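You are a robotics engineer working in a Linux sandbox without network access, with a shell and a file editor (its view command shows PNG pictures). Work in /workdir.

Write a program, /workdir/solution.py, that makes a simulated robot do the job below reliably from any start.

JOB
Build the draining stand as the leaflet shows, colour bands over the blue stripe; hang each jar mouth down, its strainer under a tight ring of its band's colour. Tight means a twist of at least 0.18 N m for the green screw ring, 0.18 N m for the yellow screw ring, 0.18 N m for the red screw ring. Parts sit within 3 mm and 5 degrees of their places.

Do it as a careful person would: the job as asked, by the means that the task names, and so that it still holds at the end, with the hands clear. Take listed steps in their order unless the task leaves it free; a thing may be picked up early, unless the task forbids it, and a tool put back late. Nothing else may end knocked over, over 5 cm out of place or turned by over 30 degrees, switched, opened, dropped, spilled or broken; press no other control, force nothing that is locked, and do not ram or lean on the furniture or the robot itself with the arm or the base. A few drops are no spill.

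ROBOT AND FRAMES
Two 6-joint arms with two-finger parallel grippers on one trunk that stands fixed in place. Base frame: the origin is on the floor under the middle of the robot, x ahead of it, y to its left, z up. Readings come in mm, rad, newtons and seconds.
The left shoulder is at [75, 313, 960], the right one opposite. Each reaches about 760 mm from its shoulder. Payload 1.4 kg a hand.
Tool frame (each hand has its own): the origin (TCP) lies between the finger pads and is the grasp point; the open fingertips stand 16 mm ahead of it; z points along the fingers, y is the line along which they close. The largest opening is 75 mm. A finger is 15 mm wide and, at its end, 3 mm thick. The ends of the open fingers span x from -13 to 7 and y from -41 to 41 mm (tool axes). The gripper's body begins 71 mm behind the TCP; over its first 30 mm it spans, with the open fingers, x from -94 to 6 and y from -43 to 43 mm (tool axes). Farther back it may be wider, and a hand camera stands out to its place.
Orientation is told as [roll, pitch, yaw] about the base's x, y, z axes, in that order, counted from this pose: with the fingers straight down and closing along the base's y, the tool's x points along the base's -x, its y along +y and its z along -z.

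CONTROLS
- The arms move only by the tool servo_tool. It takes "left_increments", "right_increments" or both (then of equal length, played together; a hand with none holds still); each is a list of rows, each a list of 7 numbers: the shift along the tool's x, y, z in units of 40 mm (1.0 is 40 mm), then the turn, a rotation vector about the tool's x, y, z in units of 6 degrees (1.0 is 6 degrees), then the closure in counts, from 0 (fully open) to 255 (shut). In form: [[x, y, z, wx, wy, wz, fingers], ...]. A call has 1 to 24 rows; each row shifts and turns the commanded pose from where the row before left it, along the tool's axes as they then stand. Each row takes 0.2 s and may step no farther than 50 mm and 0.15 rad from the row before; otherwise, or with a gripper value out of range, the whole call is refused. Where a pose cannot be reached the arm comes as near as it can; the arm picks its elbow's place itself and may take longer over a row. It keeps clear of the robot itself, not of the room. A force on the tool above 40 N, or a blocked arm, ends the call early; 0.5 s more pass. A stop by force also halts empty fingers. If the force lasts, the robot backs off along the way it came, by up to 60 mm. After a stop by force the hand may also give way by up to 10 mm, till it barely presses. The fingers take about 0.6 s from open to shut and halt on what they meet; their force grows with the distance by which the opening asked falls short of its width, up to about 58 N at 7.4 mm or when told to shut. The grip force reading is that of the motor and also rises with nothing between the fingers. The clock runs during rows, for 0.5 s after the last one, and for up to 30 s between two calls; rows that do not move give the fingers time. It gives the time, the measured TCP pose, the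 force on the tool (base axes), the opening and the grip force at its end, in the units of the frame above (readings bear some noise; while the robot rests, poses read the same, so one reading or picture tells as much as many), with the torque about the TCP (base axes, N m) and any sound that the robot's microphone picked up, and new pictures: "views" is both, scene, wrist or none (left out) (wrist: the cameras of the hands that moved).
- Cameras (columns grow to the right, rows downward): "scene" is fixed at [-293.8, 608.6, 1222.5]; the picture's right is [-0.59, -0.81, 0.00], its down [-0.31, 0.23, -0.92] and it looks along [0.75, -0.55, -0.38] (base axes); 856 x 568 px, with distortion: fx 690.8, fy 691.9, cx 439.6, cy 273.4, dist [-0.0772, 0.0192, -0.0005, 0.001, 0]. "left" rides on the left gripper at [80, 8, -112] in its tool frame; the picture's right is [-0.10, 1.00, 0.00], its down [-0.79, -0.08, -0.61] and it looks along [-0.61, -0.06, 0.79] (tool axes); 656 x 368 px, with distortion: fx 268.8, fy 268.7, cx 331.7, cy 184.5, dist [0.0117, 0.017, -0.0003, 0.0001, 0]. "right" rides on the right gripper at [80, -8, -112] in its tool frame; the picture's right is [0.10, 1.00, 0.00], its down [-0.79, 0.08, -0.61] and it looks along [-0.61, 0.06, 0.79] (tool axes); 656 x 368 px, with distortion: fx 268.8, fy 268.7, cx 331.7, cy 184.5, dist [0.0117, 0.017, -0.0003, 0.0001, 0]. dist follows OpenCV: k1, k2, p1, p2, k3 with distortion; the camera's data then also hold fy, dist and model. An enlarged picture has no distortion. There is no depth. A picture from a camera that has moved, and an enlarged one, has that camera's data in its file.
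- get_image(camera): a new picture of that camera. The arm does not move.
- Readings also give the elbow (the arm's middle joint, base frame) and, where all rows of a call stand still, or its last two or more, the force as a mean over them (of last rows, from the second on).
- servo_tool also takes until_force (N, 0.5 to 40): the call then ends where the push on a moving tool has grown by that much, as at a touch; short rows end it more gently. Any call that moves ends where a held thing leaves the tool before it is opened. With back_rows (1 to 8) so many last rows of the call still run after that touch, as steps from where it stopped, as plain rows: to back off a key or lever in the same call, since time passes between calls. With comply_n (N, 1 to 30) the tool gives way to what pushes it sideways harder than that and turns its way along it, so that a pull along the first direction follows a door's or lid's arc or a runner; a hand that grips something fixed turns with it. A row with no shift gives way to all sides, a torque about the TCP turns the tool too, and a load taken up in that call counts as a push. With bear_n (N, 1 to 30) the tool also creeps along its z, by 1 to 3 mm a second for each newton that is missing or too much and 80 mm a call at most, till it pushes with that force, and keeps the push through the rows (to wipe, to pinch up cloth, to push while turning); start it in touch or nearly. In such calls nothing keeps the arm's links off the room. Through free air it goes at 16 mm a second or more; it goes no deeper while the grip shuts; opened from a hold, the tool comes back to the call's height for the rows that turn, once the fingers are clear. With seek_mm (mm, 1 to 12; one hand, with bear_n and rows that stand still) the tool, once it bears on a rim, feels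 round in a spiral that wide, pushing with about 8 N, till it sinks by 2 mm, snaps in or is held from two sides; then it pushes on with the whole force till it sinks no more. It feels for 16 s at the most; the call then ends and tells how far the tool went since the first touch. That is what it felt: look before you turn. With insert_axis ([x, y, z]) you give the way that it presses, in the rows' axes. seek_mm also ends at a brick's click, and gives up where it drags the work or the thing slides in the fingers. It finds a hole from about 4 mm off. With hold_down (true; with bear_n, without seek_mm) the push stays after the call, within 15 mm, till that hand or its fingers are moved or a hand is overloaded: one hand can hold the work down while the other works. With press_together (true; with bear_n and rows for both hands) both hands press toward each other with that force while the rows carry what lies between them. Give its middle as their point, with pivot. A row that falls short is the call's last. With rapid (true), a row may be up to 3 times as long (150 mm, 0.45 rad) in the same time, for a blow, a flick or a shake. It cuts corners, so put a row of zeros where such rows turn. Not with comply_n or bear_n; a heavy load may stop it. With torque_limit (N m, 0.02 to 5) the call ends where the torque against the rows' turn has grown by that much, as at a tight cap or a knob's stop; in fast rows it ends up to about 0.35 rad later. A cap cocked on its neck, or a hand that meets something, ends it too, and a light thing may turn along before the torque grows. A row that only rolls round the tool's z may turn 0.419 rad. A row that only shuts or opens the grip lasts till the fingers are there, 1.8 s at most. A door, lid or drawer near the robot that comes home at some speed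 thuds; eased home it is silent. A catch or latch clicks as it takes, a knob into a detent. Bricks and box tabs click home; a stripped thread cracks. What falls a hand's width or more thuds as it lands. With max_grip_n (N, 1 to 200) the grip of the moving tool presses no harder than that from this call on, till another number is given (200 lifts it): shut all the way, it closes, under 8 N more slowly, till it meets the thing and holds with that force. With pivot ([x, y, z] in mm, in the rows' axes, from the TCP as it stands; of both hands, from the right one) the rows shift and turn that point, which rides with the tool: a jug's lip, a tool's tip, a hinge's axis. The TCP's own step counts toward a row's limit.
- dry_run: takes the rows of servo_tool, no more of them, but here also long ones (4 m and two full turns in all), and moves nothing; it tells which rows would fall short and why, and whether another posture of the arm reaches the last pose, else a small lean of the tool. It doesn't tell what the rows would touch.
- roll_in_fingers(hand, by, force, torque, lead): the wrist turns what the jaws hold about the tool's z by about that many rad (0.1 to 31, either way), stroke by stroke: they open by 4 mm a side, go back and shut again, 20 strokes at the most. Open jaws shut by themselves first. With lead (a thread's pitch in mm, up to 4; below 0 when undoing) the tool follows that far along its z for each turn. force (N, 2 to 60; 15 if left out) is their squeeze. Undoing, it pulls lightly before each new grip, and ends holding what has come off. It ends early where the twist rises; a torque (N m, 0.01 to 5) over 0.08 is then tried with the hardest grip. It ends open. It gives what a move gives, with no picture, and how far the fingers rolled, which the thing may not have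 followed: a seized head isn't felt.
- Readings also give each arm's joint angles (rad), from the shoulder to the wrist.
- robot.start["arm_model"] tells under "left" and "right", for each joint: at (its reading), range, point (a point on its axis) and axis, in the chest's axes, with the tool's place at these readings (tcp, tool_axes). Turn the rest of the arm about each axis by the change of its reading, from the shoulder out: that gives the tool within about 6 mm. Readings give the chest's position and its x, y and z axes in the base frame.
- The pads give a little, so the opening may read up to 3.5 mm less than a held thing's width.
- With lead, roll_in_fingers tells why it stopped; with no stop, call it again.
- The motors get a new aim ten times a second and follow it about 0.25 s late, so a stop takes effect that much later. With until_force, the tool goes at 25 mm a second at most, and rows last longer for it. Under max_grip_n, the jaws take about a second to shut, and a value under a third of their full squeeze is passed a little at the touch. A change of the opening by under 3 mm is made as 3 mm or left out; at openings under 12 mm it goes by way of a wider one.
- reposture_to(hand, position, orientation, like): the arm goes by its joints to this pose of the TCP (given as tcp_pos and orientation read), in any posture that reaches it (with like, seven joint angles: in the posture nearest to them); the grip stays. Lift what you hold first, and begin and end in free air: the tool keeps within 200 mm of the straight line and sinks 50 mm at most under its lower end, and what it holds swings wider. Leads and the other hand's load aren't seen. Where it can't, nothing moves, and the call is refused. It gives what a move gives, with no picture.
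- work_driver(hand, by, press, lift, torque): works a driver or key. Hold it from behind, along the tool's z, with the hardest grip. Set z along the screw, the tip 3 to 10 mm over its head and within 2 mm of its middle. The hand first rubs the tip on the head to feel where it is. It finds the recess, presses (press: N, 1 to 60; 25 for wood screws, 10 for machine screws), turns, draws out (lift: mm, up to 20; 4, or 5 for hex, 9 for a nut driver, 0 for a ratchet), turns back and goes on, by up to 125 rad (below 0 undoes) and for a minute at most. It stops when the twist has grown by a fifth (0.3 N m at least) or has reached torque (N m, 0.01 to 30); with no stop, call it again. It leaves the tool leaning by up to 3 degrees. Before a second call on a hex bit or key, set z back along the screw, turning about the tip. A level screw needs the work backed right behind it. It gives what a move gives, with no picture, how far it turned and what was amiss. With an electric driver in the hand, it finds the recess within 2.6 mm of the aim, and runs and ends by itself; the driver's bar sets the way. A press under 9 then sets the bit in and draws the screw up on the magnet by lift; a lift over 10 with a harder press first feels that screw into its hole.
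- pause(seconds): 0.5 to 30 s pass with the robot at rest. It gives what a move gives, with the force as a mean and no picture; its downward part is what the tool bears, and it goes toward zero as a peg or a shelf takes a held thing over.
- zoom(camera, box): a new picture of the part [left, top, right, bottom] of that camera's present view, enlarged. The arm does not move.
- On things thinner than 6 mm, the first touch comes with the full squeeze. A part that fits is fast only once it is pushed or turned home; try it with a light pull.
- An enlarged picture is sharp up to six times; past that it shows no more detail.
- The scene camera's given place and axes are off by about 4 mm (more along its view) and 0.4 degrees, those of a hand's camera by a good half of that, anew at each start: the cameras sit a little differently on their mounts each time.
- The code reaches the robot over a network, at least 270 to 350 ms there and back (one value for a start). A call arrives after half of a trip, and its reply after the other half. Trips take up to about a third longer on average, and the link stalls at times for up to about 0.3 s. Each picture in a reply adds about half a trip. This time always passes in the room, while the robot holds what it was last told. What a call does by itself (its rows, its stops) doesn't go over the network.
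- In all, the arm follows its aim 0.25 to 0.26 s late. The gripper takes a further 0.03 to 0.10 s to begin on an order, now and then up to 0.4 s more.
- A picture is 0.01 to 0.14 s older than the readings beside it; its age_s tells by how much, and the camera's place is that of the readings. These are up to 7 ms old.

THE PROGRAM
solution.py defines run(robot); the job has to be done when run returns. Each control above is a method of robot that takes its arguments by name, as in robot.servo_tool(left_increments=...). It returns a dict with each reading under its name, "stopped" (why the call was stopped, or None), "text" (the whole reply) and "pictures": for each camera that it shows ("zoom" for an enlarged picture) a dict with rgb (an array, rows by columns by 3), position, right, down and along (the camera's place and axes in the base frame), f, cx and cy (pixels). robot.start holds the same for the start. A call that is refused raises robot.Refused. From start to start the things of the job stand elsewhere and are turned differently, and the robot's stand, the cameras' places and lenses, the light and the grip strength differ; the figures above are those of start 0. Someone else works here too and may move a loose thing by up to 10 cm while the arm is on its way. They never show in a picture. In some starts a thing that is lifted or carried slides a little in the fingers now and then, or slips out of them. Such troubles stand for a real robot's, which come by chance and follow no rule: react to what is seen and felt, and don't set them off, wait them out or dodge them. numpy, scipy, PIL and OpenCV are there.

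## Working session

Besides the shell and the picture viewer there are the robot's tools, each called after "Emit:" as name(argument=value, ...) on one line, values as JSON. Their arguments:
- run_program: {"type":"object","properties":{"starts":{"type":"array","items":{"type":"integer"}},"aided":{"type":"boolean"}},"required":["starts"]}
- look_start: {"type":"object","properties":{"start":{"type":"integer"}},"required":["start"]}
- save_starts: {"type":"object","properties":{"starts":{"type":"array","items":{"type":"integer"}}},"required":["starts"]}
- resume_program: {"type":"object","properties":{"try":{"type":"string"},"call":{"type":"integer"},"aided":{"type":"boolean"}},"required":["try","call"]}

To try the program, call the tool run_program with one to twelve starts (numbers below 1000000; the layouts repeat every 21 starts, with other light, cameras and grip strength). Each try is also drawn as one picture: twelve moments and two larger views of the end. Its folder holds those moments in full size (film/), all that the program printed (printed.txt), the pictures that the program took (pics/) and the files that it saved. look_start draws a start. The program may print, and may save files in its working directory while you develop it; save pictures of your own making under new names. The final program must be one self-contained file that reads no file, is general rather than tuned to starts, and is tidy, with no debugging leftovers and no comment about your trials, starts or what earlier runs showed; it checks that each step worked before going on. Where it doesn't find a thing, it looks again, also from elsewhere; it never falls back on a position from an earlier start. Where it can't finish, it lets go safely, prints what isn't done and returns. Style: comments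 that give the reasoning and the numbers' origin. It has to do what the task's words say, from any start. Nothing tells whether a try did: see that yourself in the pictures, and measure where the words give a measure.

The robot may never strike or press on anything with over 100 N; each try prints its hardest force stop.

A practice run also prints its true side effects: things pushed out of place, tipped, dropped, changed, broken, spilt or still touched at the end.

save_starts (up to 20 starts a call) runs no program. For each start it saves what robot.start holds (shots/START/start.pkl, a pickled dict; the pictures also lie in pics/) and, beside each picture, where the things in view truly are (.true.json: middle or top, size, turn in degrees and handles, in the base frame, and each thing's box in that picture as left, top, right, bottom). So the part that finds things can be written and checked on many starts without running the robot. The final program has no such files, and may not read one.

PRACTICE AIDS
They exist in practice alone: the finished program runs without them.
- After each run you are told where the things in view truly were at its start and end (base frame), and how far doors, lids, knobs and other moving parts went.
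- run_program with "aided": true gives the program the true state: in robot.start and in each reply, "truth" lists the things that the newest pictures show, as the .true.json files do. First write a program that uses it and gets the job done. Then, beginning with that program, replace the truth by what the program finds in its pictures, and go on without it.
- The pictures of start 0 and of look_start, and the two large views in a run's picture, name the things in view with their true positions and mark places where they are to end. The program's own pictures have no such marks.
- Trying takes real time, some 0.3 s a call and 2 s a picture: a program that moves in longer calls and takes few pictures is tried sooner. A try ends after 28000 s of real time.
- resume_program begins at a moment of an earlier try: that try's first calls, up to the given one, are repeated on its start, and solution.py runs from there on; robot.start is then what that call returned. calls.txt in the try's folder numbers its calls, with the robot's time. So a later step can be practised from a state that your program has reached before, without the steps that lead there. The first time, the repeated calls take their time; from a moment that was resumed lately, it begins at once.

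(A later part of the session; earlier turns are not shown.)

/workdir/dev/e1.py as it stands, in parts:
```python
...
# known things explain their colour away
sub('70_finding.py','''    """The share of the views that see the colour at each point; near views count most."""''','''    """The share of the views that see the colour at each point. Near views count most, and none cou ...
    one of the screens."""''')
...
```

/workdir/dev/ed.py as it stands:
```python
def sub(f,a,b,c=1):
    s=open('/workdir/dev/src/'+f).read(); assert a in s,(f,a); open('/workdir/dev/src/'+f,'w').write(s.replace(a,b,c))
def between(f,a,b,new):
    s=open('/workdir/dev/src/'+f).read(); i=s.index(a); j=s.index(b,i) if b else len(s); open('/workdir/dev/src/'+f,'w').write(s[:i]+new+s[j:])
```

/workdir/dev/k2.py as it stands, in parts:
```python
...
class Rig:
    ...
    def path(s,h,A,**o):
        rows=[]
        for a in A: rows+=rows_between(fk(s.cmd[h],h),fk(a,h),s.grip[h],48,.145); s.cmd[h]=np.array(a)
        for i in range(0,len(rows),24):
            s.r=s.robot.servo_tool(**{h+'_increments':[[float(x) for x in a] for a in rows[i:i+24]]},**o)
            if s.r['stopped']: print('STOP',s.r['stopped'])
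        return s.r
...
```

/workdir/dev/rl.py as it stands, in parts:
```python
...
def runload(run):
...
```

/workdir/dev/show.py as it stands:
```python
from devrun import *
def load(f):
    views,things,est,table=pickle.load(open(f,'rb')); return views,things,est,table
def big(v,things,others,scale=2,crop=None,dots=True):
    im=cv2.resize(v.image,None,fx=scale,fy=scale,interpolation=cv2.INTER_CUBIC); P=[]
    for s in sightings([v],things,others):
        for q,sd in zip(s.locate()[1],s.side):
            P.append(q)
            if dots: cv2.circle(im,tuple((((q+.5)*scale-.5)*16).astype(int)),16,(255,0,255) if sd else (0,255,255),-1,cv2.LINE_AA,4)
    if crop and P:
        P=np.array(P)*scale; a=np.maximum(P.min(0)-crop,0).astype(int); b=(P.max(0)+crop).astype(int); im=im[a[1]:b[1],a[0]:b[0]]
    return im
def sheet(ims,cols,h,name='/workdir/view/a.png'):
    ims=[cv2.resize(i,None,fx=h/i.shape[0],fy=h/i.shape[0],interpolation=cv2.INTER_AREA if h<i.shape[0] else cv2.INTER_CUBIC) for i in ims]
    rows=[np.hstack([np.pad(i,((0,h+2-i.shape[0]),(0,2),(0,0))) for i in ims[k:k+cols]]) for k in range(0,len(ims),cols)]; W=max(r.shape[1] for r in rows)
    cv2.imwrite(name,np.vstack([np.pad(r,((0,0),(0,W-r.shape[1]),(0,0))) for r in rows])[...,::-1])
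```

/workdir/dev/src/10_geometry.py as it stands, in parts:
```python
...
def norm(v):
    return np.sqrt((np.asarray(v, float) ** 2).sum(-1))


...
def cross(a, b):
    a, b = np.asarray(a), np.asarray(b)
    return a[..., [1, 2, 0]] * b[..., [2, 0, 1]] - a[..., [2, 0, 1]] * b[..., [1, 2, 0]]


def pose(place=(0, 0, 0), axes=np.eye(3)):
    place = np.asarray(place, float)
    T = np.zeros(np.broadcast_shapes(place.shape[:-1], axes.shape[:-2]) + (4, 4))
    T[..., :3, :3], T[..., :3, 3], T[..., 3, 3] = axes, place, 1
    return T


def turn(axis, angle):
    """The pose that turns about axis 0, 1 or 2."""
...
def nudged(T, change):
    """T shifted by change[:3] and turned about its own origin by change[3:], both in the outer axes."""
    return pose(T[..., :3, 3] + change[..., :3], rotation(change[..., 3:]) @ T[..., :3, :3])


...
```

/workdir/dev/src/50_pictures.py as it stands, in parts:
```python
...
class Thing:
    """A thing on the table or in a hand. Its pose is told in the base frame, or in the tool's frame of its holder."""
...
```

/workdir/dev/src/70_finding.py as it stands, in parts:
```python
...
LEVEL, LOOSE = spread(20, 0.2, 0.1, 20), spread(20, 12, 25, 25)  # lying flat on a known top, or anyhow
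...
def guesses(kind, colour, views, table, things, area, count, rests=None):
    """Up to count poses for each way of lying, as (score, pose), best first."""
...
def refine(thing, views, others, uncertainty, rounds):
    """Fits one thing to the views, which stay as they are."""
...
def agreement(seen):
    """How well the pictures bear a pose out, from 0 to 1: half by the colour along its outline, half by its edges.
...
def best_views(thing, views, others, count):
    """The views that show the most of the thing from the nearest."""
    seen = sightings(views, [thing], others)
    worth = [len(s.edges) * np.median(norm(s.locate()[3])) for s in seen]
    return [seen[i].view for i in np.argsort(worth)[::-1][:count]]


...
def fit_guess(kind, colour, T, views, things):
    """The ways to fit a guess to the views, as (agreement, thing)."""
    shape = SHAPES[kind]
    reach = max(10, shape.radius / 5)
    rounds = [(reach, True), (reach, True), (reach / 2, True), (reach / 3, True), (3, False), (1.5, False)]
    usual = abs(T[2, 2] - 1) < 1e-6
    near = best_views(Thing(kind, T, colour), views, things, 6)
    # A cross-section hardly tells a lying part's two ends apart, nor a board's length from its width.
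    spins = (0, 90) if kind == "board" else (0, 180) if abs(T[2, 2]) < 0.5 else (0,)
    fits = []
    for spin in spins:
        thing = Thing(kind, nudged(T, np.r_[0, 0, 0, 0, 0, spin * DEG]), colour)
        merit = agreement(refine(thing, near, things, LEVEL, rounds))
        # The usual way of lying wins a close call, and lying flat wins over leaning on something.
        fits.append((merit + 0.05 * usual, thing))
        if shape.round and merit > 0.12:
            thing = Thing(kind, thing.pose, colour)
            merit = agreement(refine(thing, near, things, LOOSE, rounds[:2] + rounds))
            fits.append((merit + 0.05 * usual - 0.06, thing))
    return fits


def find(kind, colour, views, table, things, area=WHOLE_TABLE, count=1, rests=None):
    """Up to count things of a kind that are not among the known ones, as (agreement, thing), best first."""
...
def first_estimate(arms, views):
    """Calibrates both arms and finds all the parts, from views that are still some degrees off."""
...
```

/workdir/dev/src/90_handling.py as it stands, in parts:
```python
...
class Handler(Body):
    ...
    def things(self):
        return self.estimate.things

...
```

```bash
cd /workdir/dev; cat > t_j.py <<'E'
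from show import *
import glob,json,re,os
def truths(n):
    seen={}
    for f in glob.glob(f'/workdir/shots/{n%21}/pics/*.true.json'):
        d=json.load(open(f)); d=d if isinstance(d,list) else d.get('things',d.get('truth'))
        for t in d:
            if 'jar' in t['name'] and t.get('tilt'): seen[tuple(t['centre'])]=t
    return list(seen.values())
def cases():
    for run in sorted(glob.glob('/workdir/runs/02[3-9]_start*')):
        n=int(run.split('start')[1])
        for t in truths(n):
            k=0
            for f in sorted(glob.glob(run+'/[rs]*jar.pkl'),key=lambda f:f[-11:]):
                try: views,things,est,table=load(f)
                except Exception as e: continue
                if os.path.basename(f)[0]=='r':
                    th=things[0]
                    if th.holder or norm(th.pose[:3,3]-t['centre'])>30 or abs(th.pose[2,2])>.99: continue
                    yield f,views,th,est,t; k+=1
                    if k==2: break
if __name__=='__main__':
  for f,views,th,est,t in cases():
    others=[x for x in est.things if x is not th]
    print(f[14:],len(views),'tilt',t['tilt'],'err',(th.pose[:3,3]-t['centre']).round(),flush=True)
    o=[]
    for d in (-14,0,14):
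        for m,x in fit_guess('jar','jade',th.pose@pose(d*UP),views,others):
            o.append((m,norm(x.pose[:3,3]-t['centre']),np.sign(x.pose[:3,2]@th.pose[:3,2]),d))
    print('    ',' '.join('%.2f/%.0f%s(%d)'%(m,e,'+-'[int(s<0)],d) for m,e,s,d in sorted(o,reverse=True)[:9]),flush=True)
E
timeout 550 python t_j.py
```

```text
026_start0/r0035jar.pkl 2 tilt 90 err [  7. -14.  -1.]
     0.38/3+(14) 0.37/4+(14) 0.36/13+(0) 0.35/16+(-14) 0.35/13+(-14) 0.33/16+(0) 0.33/18-(0) 0.33/5-(14) 0.31/19-(0)
026_start0/r0055jar.pkl 1 tilt 90 err [  4. -17.   1.]
     0.12/32+(-14) 0.12/5-(14) 0.10/18+(0) 0.10/5+(14) 0.07/18-(0) 0.06/32-(-14)
026_start12/r0193jar.pkl 1 tilt 90 err [7. 8. 1.]
     0.45/4+(14) 0.41/10+(14) 0.39/10+(0) 0.35/7-(0) 0.34/20-(-14) 0.33/4-(0) 0.32/19-(-14) 0.31/4-(14) 0.31/7+(0)
026_start14/r0187jar.pkl 2 tilt 11 err [ 4. -6. -0.]
     0.56/5+(0) 0.47/8+(0) 0.46/7+(14) 0.46/9+(-14) 0.43/17+(-14) 0.27/15+(14)
026_start14/r0755jar.pkl 1 tilt 90 err [ 4. -4.  1.]
     0.33/6+(0) 0.32/6+(0) 0.27/16-(-14) 0.27/12-(0) 0.24/18-(0) 0.21/18-(-14) 0.20/12+(-14) 0.20/5+(14) 0.19/10-(14)
026_start3/r0723jar.pkl 1 tilt 65 err [ 18.   2. -18.]
     0.35/19-(-14) 0.35/27+(0) 0.34/22-(0) 0.33/35+(14) 0.31/28-(14) 0.30/14-(0) 0.30/25+(14) 0.30/18-(14) 0.29/15-(-14)
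026_start5/r0684jar.pkl 1 tilt 90 err [-3. -3. -0.]
     0.60/5+(0) 0.55/8+(14) 0.54/8+(0) 0.48/6+(-14) 0.43/22-(-14) 0.41/23-(-14) 0.37/6-(0) 0.34/8-(0) 0.32/4+(14)
026_start5/r0166jar.pkl 1 tilt 90 err [-4. -1.  1.]
     0.52/6+(0) 0.43/7+(0) 0.42/7+(-14) 0.42/7+(14) 0.38/13+(-14) 0.36/22-(-14) 0.33/22-(-14) 0.32/6-(0) 0.25/6-(0)
026_start6/r0720jar.pkl 1 tilt 90 err [5. 1. 1.]
     0.63/4+(14) 0.60/4+(0) 0.56/4+(0) 0.54/4+(14) 0.49/14-(14) 0.47/15-(-14) 0.46/15-(0) 0.46/11+(-14) 0.46/14-(-14)
```

```bash
cd /workdir/dev; cat ed.py; cp -r src src_bak4; python - <<'E'
from ed import *
sub('70_finding.py','''    # A cross-section hardly tells a lying part's two ends apart, nor a board's length from its width.
    spins = (0, 90) if kind == "board" else (0, 180) if abs(T[2, 2]) < 0.5 else (0,)
    fits = []
    for spin in spins:
        thing = Thing(kind, nudged(T, np.r_[0, 0, 0, 0, 0, spin * DEG]), colour)
''','''    # A cross-section hardly tells a lying part's two ends apart, nor a board's length from its width. And the many
    # rims of a lying jar fit nearly as well when each is taken for the next one along.
    lying = abs(T[2, 2]) < 0.5
    spins = (0, 90) if kind == "board" else (0, 180) if lying else (0,)
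    fits = []
    for spin, slide in itertools.product(spins, (0, -14, 14) if lying and "jar" in kind else (0,)):
        thing = Thing(kind, nudged(T, np.r_[slide * T[:3, 2], 0, 0, spin * DEG]), colour)
''')
E
cat > t_j2.py <<'E'
from t_j import *
import time
for run in sorted(glob.glob('/workdir/runs/02[3-9]_start*')):
    n=int(run.split('start')[1])
    for f in sorted(glob.glob(run+'/s[0-9]*jar.pkl')):
        views,things,est,table=load(f)
        call=int(f[-11:-7])
        for t in truths(n):
            if call>80: continue
            c=np.array(t['centre']); known=[x for x in things if not (x.kind=='jar' and norm(x.pose[:3,3]-c)<40)]
            t0=time.time()
            r=find('jar','jade',views[-2:],table,known,c[:2]+np.array([[-25],[25]]))
            print(f[14:],t['tilt'],[(round(m,2),(x.pose[:3,3]-c).round(),round(np.degrees(np.arccos(x.pose[2,2])))) for m,x in r],'%.0fs'%(time.time()-t0),flush=True)
E
timeout 550 python t_j2.py; grep -h "seek jar" ../runs/026*/say.txt | cut -c1-150
```

```text
def sub(f,a,b,c=1):
    s=open('/workdir/dev/src/'+f).read(); assert a in s,(f,a); open('/workdir/dev/src/'+f,'w').write(s.replace(a,b,c))
def between(f,a,b,new):
    s=open('/workdir/dev/src/'+f).read(); i=s.index(a); j=s.index(b,i) if b else len(s); open('/workdir/dev/src/'+f,'w').write(s[:i]+new+s[j:])
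026_start0/s0027jar.pkl 90 [(np.float64(0.41), array([ 4., -4.,  1.]), 90)] 1s
026_start0/s0078jar.pkl 90 [] 0s
026_start12/s0026jar.pkl 90 [(np.float64(0.45), array([ 6., -1.,  1.]), 90)] 1s
026_start14/s0026jar.pkl 11 [] 0s
026_start14/s0026jar.pkl 90 [(np.float64(0.46), array([ 4., -5.,  1.]), 90)] 1s
026_start3/s0026jar.pkl 65 [(np.float64(0.33), array([-12.,   2.,  -9.]), 114)] 1s
026_start3/s0033jar.pkl 65 [(np.float64(0.31), array([ 11.,   3., -18.]), 90)] 1s
[27 104s] seek jar 0.46 [650. -50. 763.] [(0.35, array([651., -57., 761.]))]
[78 208s] seek jar 0.54 [722.  18. 763.] [(0.56, array([721.,  16., 763.]))]
[26 97s] seek jar 0.38 [ 420. -380.  763.] [(0.34, array([ 420., -374.,  763.]))]
[897 1455s] seek jar 0.31 [ 393. -211.  805.] [(0.39, array([ 384., -200.,  801.]))]
[26 100s] seek jar 0.43 [ 752. -343.  761.] [(0.48, array([ 748., -339.,  763.]))]
[26 100s] seek jar 0.43 [ 678. -144.  780.] [(0.27, array([ 681., -152.,  769.]))]
[33 116s] seek jar 0.20 [ 718. -156.  763.] [(0.3, array([ 688., -145.,  763.]))]
```

```bash
cd /workdir/dev; python - <<'E'
from t_j import *
print(truths(3), truths(14))
ims=[]
for f in ('s0026jar','s0033jar'):
    views,things,est,table=load('/workdir/runs/026_start3/%s.pkl'%f)
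    ims+=[v.image for v in views[-2:]]
sheet(ims,2,350)
E
```

```text
[{'name': 'sprouting jar', 'centre': [670.0, -147.0, 781.0], 'size': [56.0, 56.0, 102.0], 'yaw': -87.0, 'tilt': 65, 'foot_top_z': [729.0, 833.0]}] [{'name': 'sprouting jar', 'centre': [441.0, -450.0, 790.0], 'size': [56.0, 56.0, 102.0], 'yaw': -51.0, 'tilt': 11, 'foot_top_z': [732.0, 848.0]}, {'name': 'sprouting jar', 'centre': [744.0, -335.0, 762.0], 'size': [56.0, 56.0, 102.0], 'yaw': 93.0, 'tilt': 90, 'foot_top_z': [730.0, 795.0], 'box': [92, 265, 144, 312]}]
```

View /workdir/view/a.png

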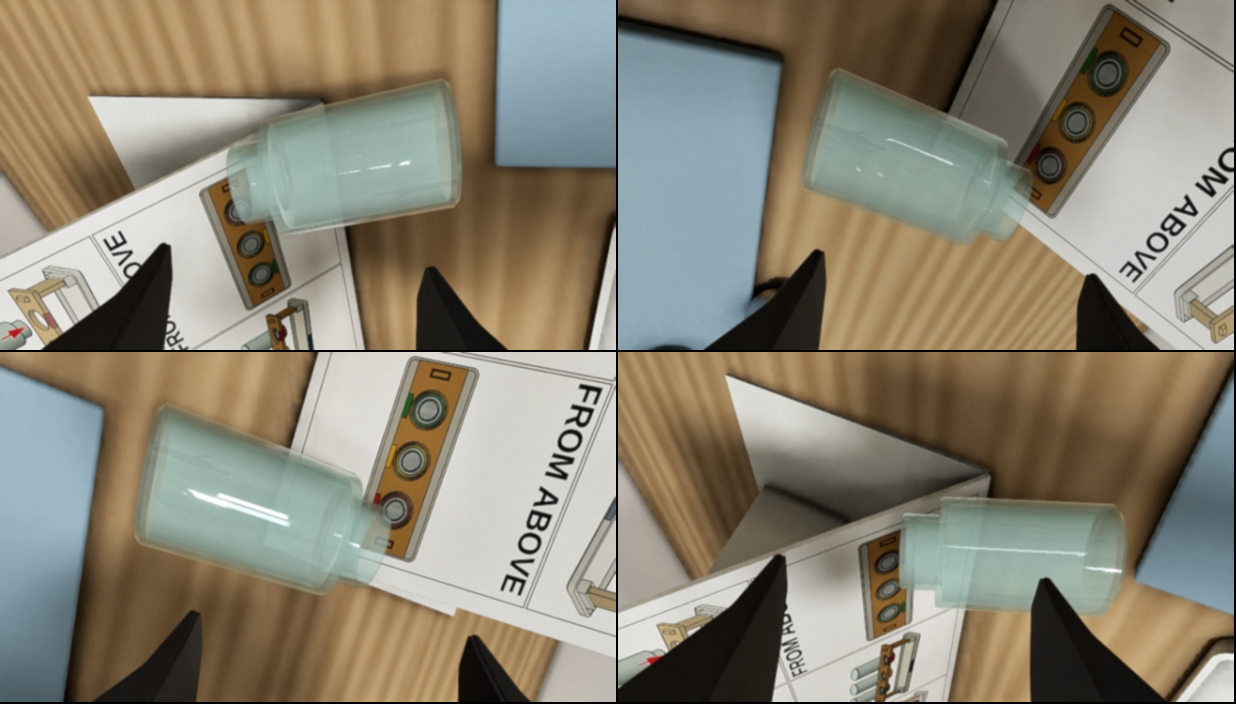

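```bash
cd /workdir/dev; grep -n "^def searches" -A16 src/*.py | cut -d- -f3- ; grep -n "^def sightings" -A8 src/*.py| cut -d- -f3-; python - <<'E'
from t_j import *
ims=[]
for f in ('s0026jar','s0033jar'):
    views,things,est,table=load('/workdir/runs/026_start3/%s.pkl'%f)
    V=views[-2:]; c=np.array([670,-147,781.])
    best=[]
    for yaw in range(0,360,30):
        th=Thing('jar',pose(c)@turn(2,yaw*DEG)@turn(1,65*DEG),'jade')
        r=12; rounds=[(r,True),(r,True),(r/2,True),(r/3,True),(3,False),(1.5,False)]
        m=agreement(refine(th,V,things,LOOSE,rounds[:2]+rounds)); best.append((m,yaw,th))
    best.sort(key=lambda b:-b[0])
    print([(round(m,2),y,(t.pose[:3,3]-c).round(),round(np.degrees(np.arccos(t.pose[2,2])))) for m,y,t in best[:3]])
    ims+=[big(v,[best[0][2]],things,1) for v in V]
    spot=c[:2]+np.array([[-25],[25]])
    for s,T in guesses('jar','jade',V,table,things,spot,2):
        print('guess %.2f'%s,(T[:3,3]-c).round(),T[:3,2].round(2),[(round(m,2),(x.pose[:3,3]-c).round().tolist(),round(np.degrees(np.arccos(x.pose[2,2])))) for m,x in sorted(fit_guess('jar','jade',T,V,things),key=lambda a:-a[0])[:3]])
sheet(ims,2,350)
E
```

```text
src/60_estimate.py:25:def searches(views, things, others, rounds):
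    """Looks for the things' edges again and again. Each round is (reach in mm, whether to go by colour)."""
    for number, (reach, by_colour) in enumerate(rounds):
        if number % 2 == 0:
            seen = sightings(views, things, others)
        for sighting in seen:
            sighting.search(reach, by_colour)
        yield seen


class Estimate:
    def __init__(self, arms):
        self.arms, self.things = arms, []
        self.covariance = np.diag(np.tile(ERROR_SPREAD, 2) ** 2)
        self.head_start = np.concatenate([arms[hand].errors - USUAL_ERRORS for hand in HANDS])

    def block(self, owner):
src/60_estimate.py:15:def sightings(views, things, others):
    found = []
    for view, thing in itertools.product(views, things):
        centre = local(view.camera, thing.seen_from(view)[:3, 3])
        edge = np.abs(centre[:2] / max(centre[2], 1) * view.focal + view.centre - view.size / 2) - view.size / 2
        if centre[2] > 0 and edge.max() * centre[2] / view.focal[0] < 2 * thing.shape.radius:
            found.append(Sighting(view, thing, others))
    return [s for s in found if len(s.edges) >= 6]

[(np.float64(0.56), 0, array([ 4.,  2., -1.]), 65), (np.float64(0.45), 330, array([ 3.,  1., -2.]), 66), (np.float64(0.42), 30, array([-4.,  2., -5.]), 65)]
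guess 0.64 [23. -1.  5.] [ 0. -0. -1.] [(np.float64(0.15), [23.0, 2.0, 16.0], 147), (np.float64(0.15), [22.0, 1.0, 5.0], 180)]
guess 0.60 [  4.  -1. -18.] [ 1.   -0.07  0.  ] [(np.float64(0.33), [-12.0, 2.0, -9.0], 114), (np.float64(0.31), [-5.0, 2.0, -6.0], 67), (np.float64(0.27), [15.0, -10.0, -18.0], 90)]
guess 0.55 [-20.  -1.   5.] [0. 0. 1.] [(np.float64(0.16), [-16.0, -4.0, 5.0], 0)]
guess 0.26 [-25.  23.   5.] [ 0. -0. -1.] [(np.float64(0.1), [-19.0, 25.0, 5.0], 180)]
[(np.float64(0.55), 0, array([ 2.,  1., -1.]), 65), (np.float64(0.37), 30, array([-1.,  3., -3.]), 77), (np.float64(0.37), 180, array([3., 1., 1.]), 71)]
guess 0.61 [  4.   4. -18.] [0.98 0.18 0.  ] [(np.float64(0.31), [11.0, 3.0, -18.0], 90), (np.float64(0.3), [4.0, 2.0, -10.0], 81), (np.float64(0.3), [15.0, 3.0, -18.0], 90)]
guess 0.61 [23.  4.  5.] [ 0. -0. -1.] [(np.float64(0.2), [17.0, 1.0, 5.0], 180), (np.float64(0.15), [17.0, 0.0, 5.0], 155)]
guess 0.54 [-25.  -1.   5.] [0. 0. 1.] [(np.float64(0.29), [-12.0, 1.0, 7.0], 10), (np.float64(0.28), [-19.0, 2.0, 5.0], 0)]
guess 0.37 [23. 23.  5.] [0. 0. 1.] [(np.float64(0.19), [24.0, 27.0, 6.0], 7), (np.float64(0.19), [28.0, 26.0, 5.0], 0)]
guess 0.33 [-25. -20.   5.] [ 0. -0. -1.] [(np.float64(0.08), [-21.0, -19.0, 5.0], 180)]
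```

```bash
cd /workdir/dev; python - <<'E'
from ed import *
between('70_finding.py','def fit_guess','def find(','''def fit_guess(kind, colour, T, views, things):
    """The ways to fit a guess to the views, as (agreement, thing)."""
    shape = SHAPES[kind]
    reach = max(10, shape.radius / 5)
    rounds = [(reach, True), (reach, True), (reach / 2, True), (reach / 3, True), (3, False), (1.5, False)]
    near = best_views(Thing(kind, T, colour), views, things, 6)

    def fit(start, flat):
        """The usual way of lying wins a close call, and lying flat wins over leaning on something."""
        thing = Thing(kind, start, colour)
        seen = refine(thing, near, things, LEVEL if flat else LOOSE, rounds if flat else rounds[:2] + rounds)
        return agreement(seen) + 0.05 * (abs(T[2, 2] - 1) < 1e-6) - 0.06 * (not flat), thing

    # A cross-section hardly tells a lying part's two ends apart, nor a board's length from its width.
    lying = abs(T[2, 2]) < 0.5
    spins = (0, 90) if kind == "board" else (0, 180) if lying else (0,)
    starts, leaning = [nudged(T, np.r_[0, 0, 0, 0, 0, spin * DEG]) for spin in spins], []
    if lying and "jar" in kind:  # each of its many rims may be taken for the next one, and either end may be propped up
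        leaning = [nudged(start, np.r_[0, 0, 16, cross(start[:3, 2], UP) * lean * DEG]) for start in starts for lean in (-22, 22)]
        starts = [start @ pose(slide * UP) for start in starts for slide in (0, -14, 14)]
    fits = [fit(start, True) for start in starts]
    leaning += [thing.pose for merit, thing in fits if shape.round and merit > 0.12]
    return fits + [fit(start, False) for start in leaning]


''')
E
timeout 550 python t_j2.py; timeout 500 python t_j.py 2>&1 | cut -c1-150
```

```text
026_start0/s0027jar.pkl 90 [(np.float64(0.41), array([ 4., -4.,  1.]), 90)] 1s
026_start0/s0078jar.pkl 90 [] 0s
026_start12/s0026jar.pkl 90 [(np.float64(0.45), array([ 6., -1.,  1.]), 90)] 1s
026_start14/s0026jar.pkl 11 [] 0s
026_start14/s0026jar.pkl 90 [(np.float64(0.46), array([ 4., -5.,  1.]), 90)] 1s
026_start3/s0026jar.pkl 65 [(np.float64(0.49), array([ 4.,  2., -1.]), 65)] 1s
026_start3/s0033jar.pkl 65 [(np.float64(0.43), array([ 2.,  1., -1.]), 66)] 1s
026_start0/r0035jar.pkl 2 tilt 90 err [  7. -14.  -1.]
     0.41/4+(14) 0.38/3+(14) 0.38/3+(0) 0.37/4+(14) 0.37/4+(0) 0.36/4+(14) 0.36/5+(14) 0.36/13+(-14) 0.36/13+(0)
026_start0/r0055jar.pkl 1 tilt 90 err [  4. -17.   1.]
     0.12/35-(-14) 0.12/32+(0) 0.12/32+(-14) 0.12/5-(14) 0.11/5-(0) 0.11/11-(14) 0.11/26-(0) 0.10/18+(14) 0.10/18+(0)
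026_start12/r0193jar.pkl 1 tilt 90 err [7. 8. 1.]
     0.45/4+(14) 0.45/4+(0) 0.41/10+(14) 0.41/10+(0) 0.41/5+(0) 0.39/7+(14) 0.39/10+(14) 0.39/10+(0) 0.39/10+(-14)
026_start14/r0187jar.pkl 2 tilt 11 err [ 4. -6. -0.]
     0.56/5+(0) 0.47/8+(0) 0.46/7+(14) 0.46/9+(-14) 0.43/17+(-14) 0.27/15+(14)
026_start14/r0755jar.pkl 1 tilt 90 err [ 4. -4.  1.]
     0.33/6+(14) 0.33/6+(0) 0.33/6+(-14) 0.32/6+(14) 0.32/6+(0) 0.32/6+(-14) 0.27/16-(0) 0.27/16-(-14) 0.27/12-(-14)
026_start3/r0723jar.pkl 1 tilt 65 err [ 18.   2. -18.]
     0.43/5+(-14) 0.40/23+(14) 0.40/27-(-14) 0.39/8-(-14) 0.39/14+(0) 0.35/19-(0) 0.35/19-(-14) 0.35/27+(14) 0.35/27+(0)
026_start5/r0684jar.pkl 1 tilt 90 err [-3. -3. -0.]
     0.60/5+(14) 0.60/5+(0) 0.60/5+(-14) 0.55/8+(14) 0.55/8+(0) 0.54/8+(14) 0.54/8+(0) 0.54/8+(-14) 0.48/8+(0)
026_start5/r0166jar.pkl 1 tilt 90 err [-4. -1.  1.]
     0.52/6+(-14) 0.52/6+(14) 0.52/6+(0) 0.43/7+(-14) 0.43/7+(14) 0.43/7+(0) 0.42/7+(0) 0.42/7+(0) 0.42/7+(-14)
026_start6/r0720jar.pkl 1 tilt 90 err [5. 1. 1.]
     0.63/4+(14) 0.63/4+(0) 0.60/4+(14) 0.60/4+(-14) 0.60/4+(0) 0.56/4+(14) 0.56/4+(0) 0.56/4+(-14) 0.54/4+(14)
```

```bash
cd /workdir/dev; cat rl.py; cat > t_j3.py <<'E'
from t_j import *
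from rl import runload
import time
for run in sys.argv[1:]:
    n=int(run.split('start')[1]); arms,views=runload(run); t0=time.process_time()
    est,table=first_estimate(arms,views)
    print(run,'%.0fs'%(time.process_time()-t0),len(est.things),[(round(x.merit,2),x.pose[:3,3].round().astype(int).tolist(),round(np.degrees(np.arccos(x.pose[2,2])))) for x in est.all('jar')],[t['centre'] for t in truths(n)],flush=True)
E
(timeout 550 python t_j3.py 026_start{0,3,5} &  timeout 550 python t_j3.py 026_start{6,12,14}; wait) 2>&1 | sed 's/np.float64//g'
```

```text
from devrun import *
import glob,json,os
from PIL import Image
def runload(run):
    D='/workdir/runs/'+run
    d=pickle.load(open(sorted(glob.glob(D+'/state_*clear_site.pkl'))[0],'rb')); arms=d['arms']; L=np.loadtxt(D+'/lag.txt',max_rows=60); views=[]
    for a in arms.values(): a.errors=USUAL_ERRORS.copy(); a.width=74.9; a.wobble=np.zeros(6); a.held=None; a.shyness=0.0
    Ll=L[L[:,1]==0]; still=[0]+[b[0] for a,b in zip(Ll,Ll[1:]) if np.allclose(a[2:8],b[2:8])][:8]
    for n,pic in zip(still,sorted(int(os.path.basename(f)[:3]) for f in glob.glob(D+'/pics/0[0-5]?_left.png'))[:9]):
        for h,a in arms.items():
            if n==0: a.angles=solve_angles(shifted(camera_pose(a.first_picture)@inverse(a.lens),-FOOT[h])); a.aim=a.angles
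            else: r=L[(L[:,0]==n)&(L[:,1]==HANDS.index(h))][-1]; a.aim=r[2:8]; a.angles=r[8:14]
        S={h:Stance(arms[h]) for h in HANDS}
        for h in HANDS:
            p=dict(arms[h].first_picture); p['rgb']=np.array(Image.open(D+'/pics/%03d_%s.png'%(pic,h)).convert('RGB')); views.append(View(p,h,S))
    return arms,views,d
Traceback (most recent call last):
  File "/workdir/dev/t_j3.py", line 5, in <module>
    n=int(run.split('start')[1]); arms,views=runload(run); t0=time.process_time()
                                  ^^^^^^^^^^
ValueError: too many values to unpack (expected 2)
Traceback (most recent call last):
  File "/workdir/dev/t_j3.py", line 5, in <module>
    n=int(run.split('start')[1]); arms,views=runload(run); t0=time.process_time()
                                  ^^^^^^^^^^
ValueError: too many values to unpack (expected 2)
```

```bash
cd /workdir/dev; sed -i 's/arms,views=runload/arms,views,_=runload/' t_j3.py; (timeout 550 python t_j3.py 026_start{0,3,5} &  timeout 550 python t_j3.py 026_start{6,12,14}; wait) 2>&1 | sed 's/np.float64//g'; cat /workdir/solution.py
```

```text
026_start0 39s 16 [((0.68), [652, -263, 796], 0), ((0.56), [430, 68, 786], 0)] [[644.0, -43.0, 762.0]]
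026_start6 39s 16 [((0.64), [368, -261, 796], 0), ((0.61), [540, -171, 796], 0), ((0.51), [556, -339, 763], 90)] [[550.0, -340.0, 762.0]]
026_start3 37s 15 [((0.66), [419, -180, 796], 0), ((0.56), [551, -447, 786], 0)] [[670.0, -147.0, 781.0]]
026_start12 37s 16 [((0.66), [552, -73, 796], 0), ((0.56), [648, -216, 786], 0)] [[413.0, -382.0, 762.0]]
026_start5 40s 17 [((0.68), [421, -347, 796], 0), ((0.63), [276, -21, 763], 90), ((0.55), [506, -38, 763], 90)] [[508.0, -36.0, 763.0], [279.0, -20.0, 762.0]]
026_start14 39s 16 [((0.61), [662, -228, 796], 0), ((0.56), [445, -457, 790], 11)] [[441.0, -450.0, 790.0], [744.0, -335.0, 762.0]]
import sys; sys.path.insert(0,'/workdir/dev'); import devrun
def run(robot): devrun.main(robot)
```

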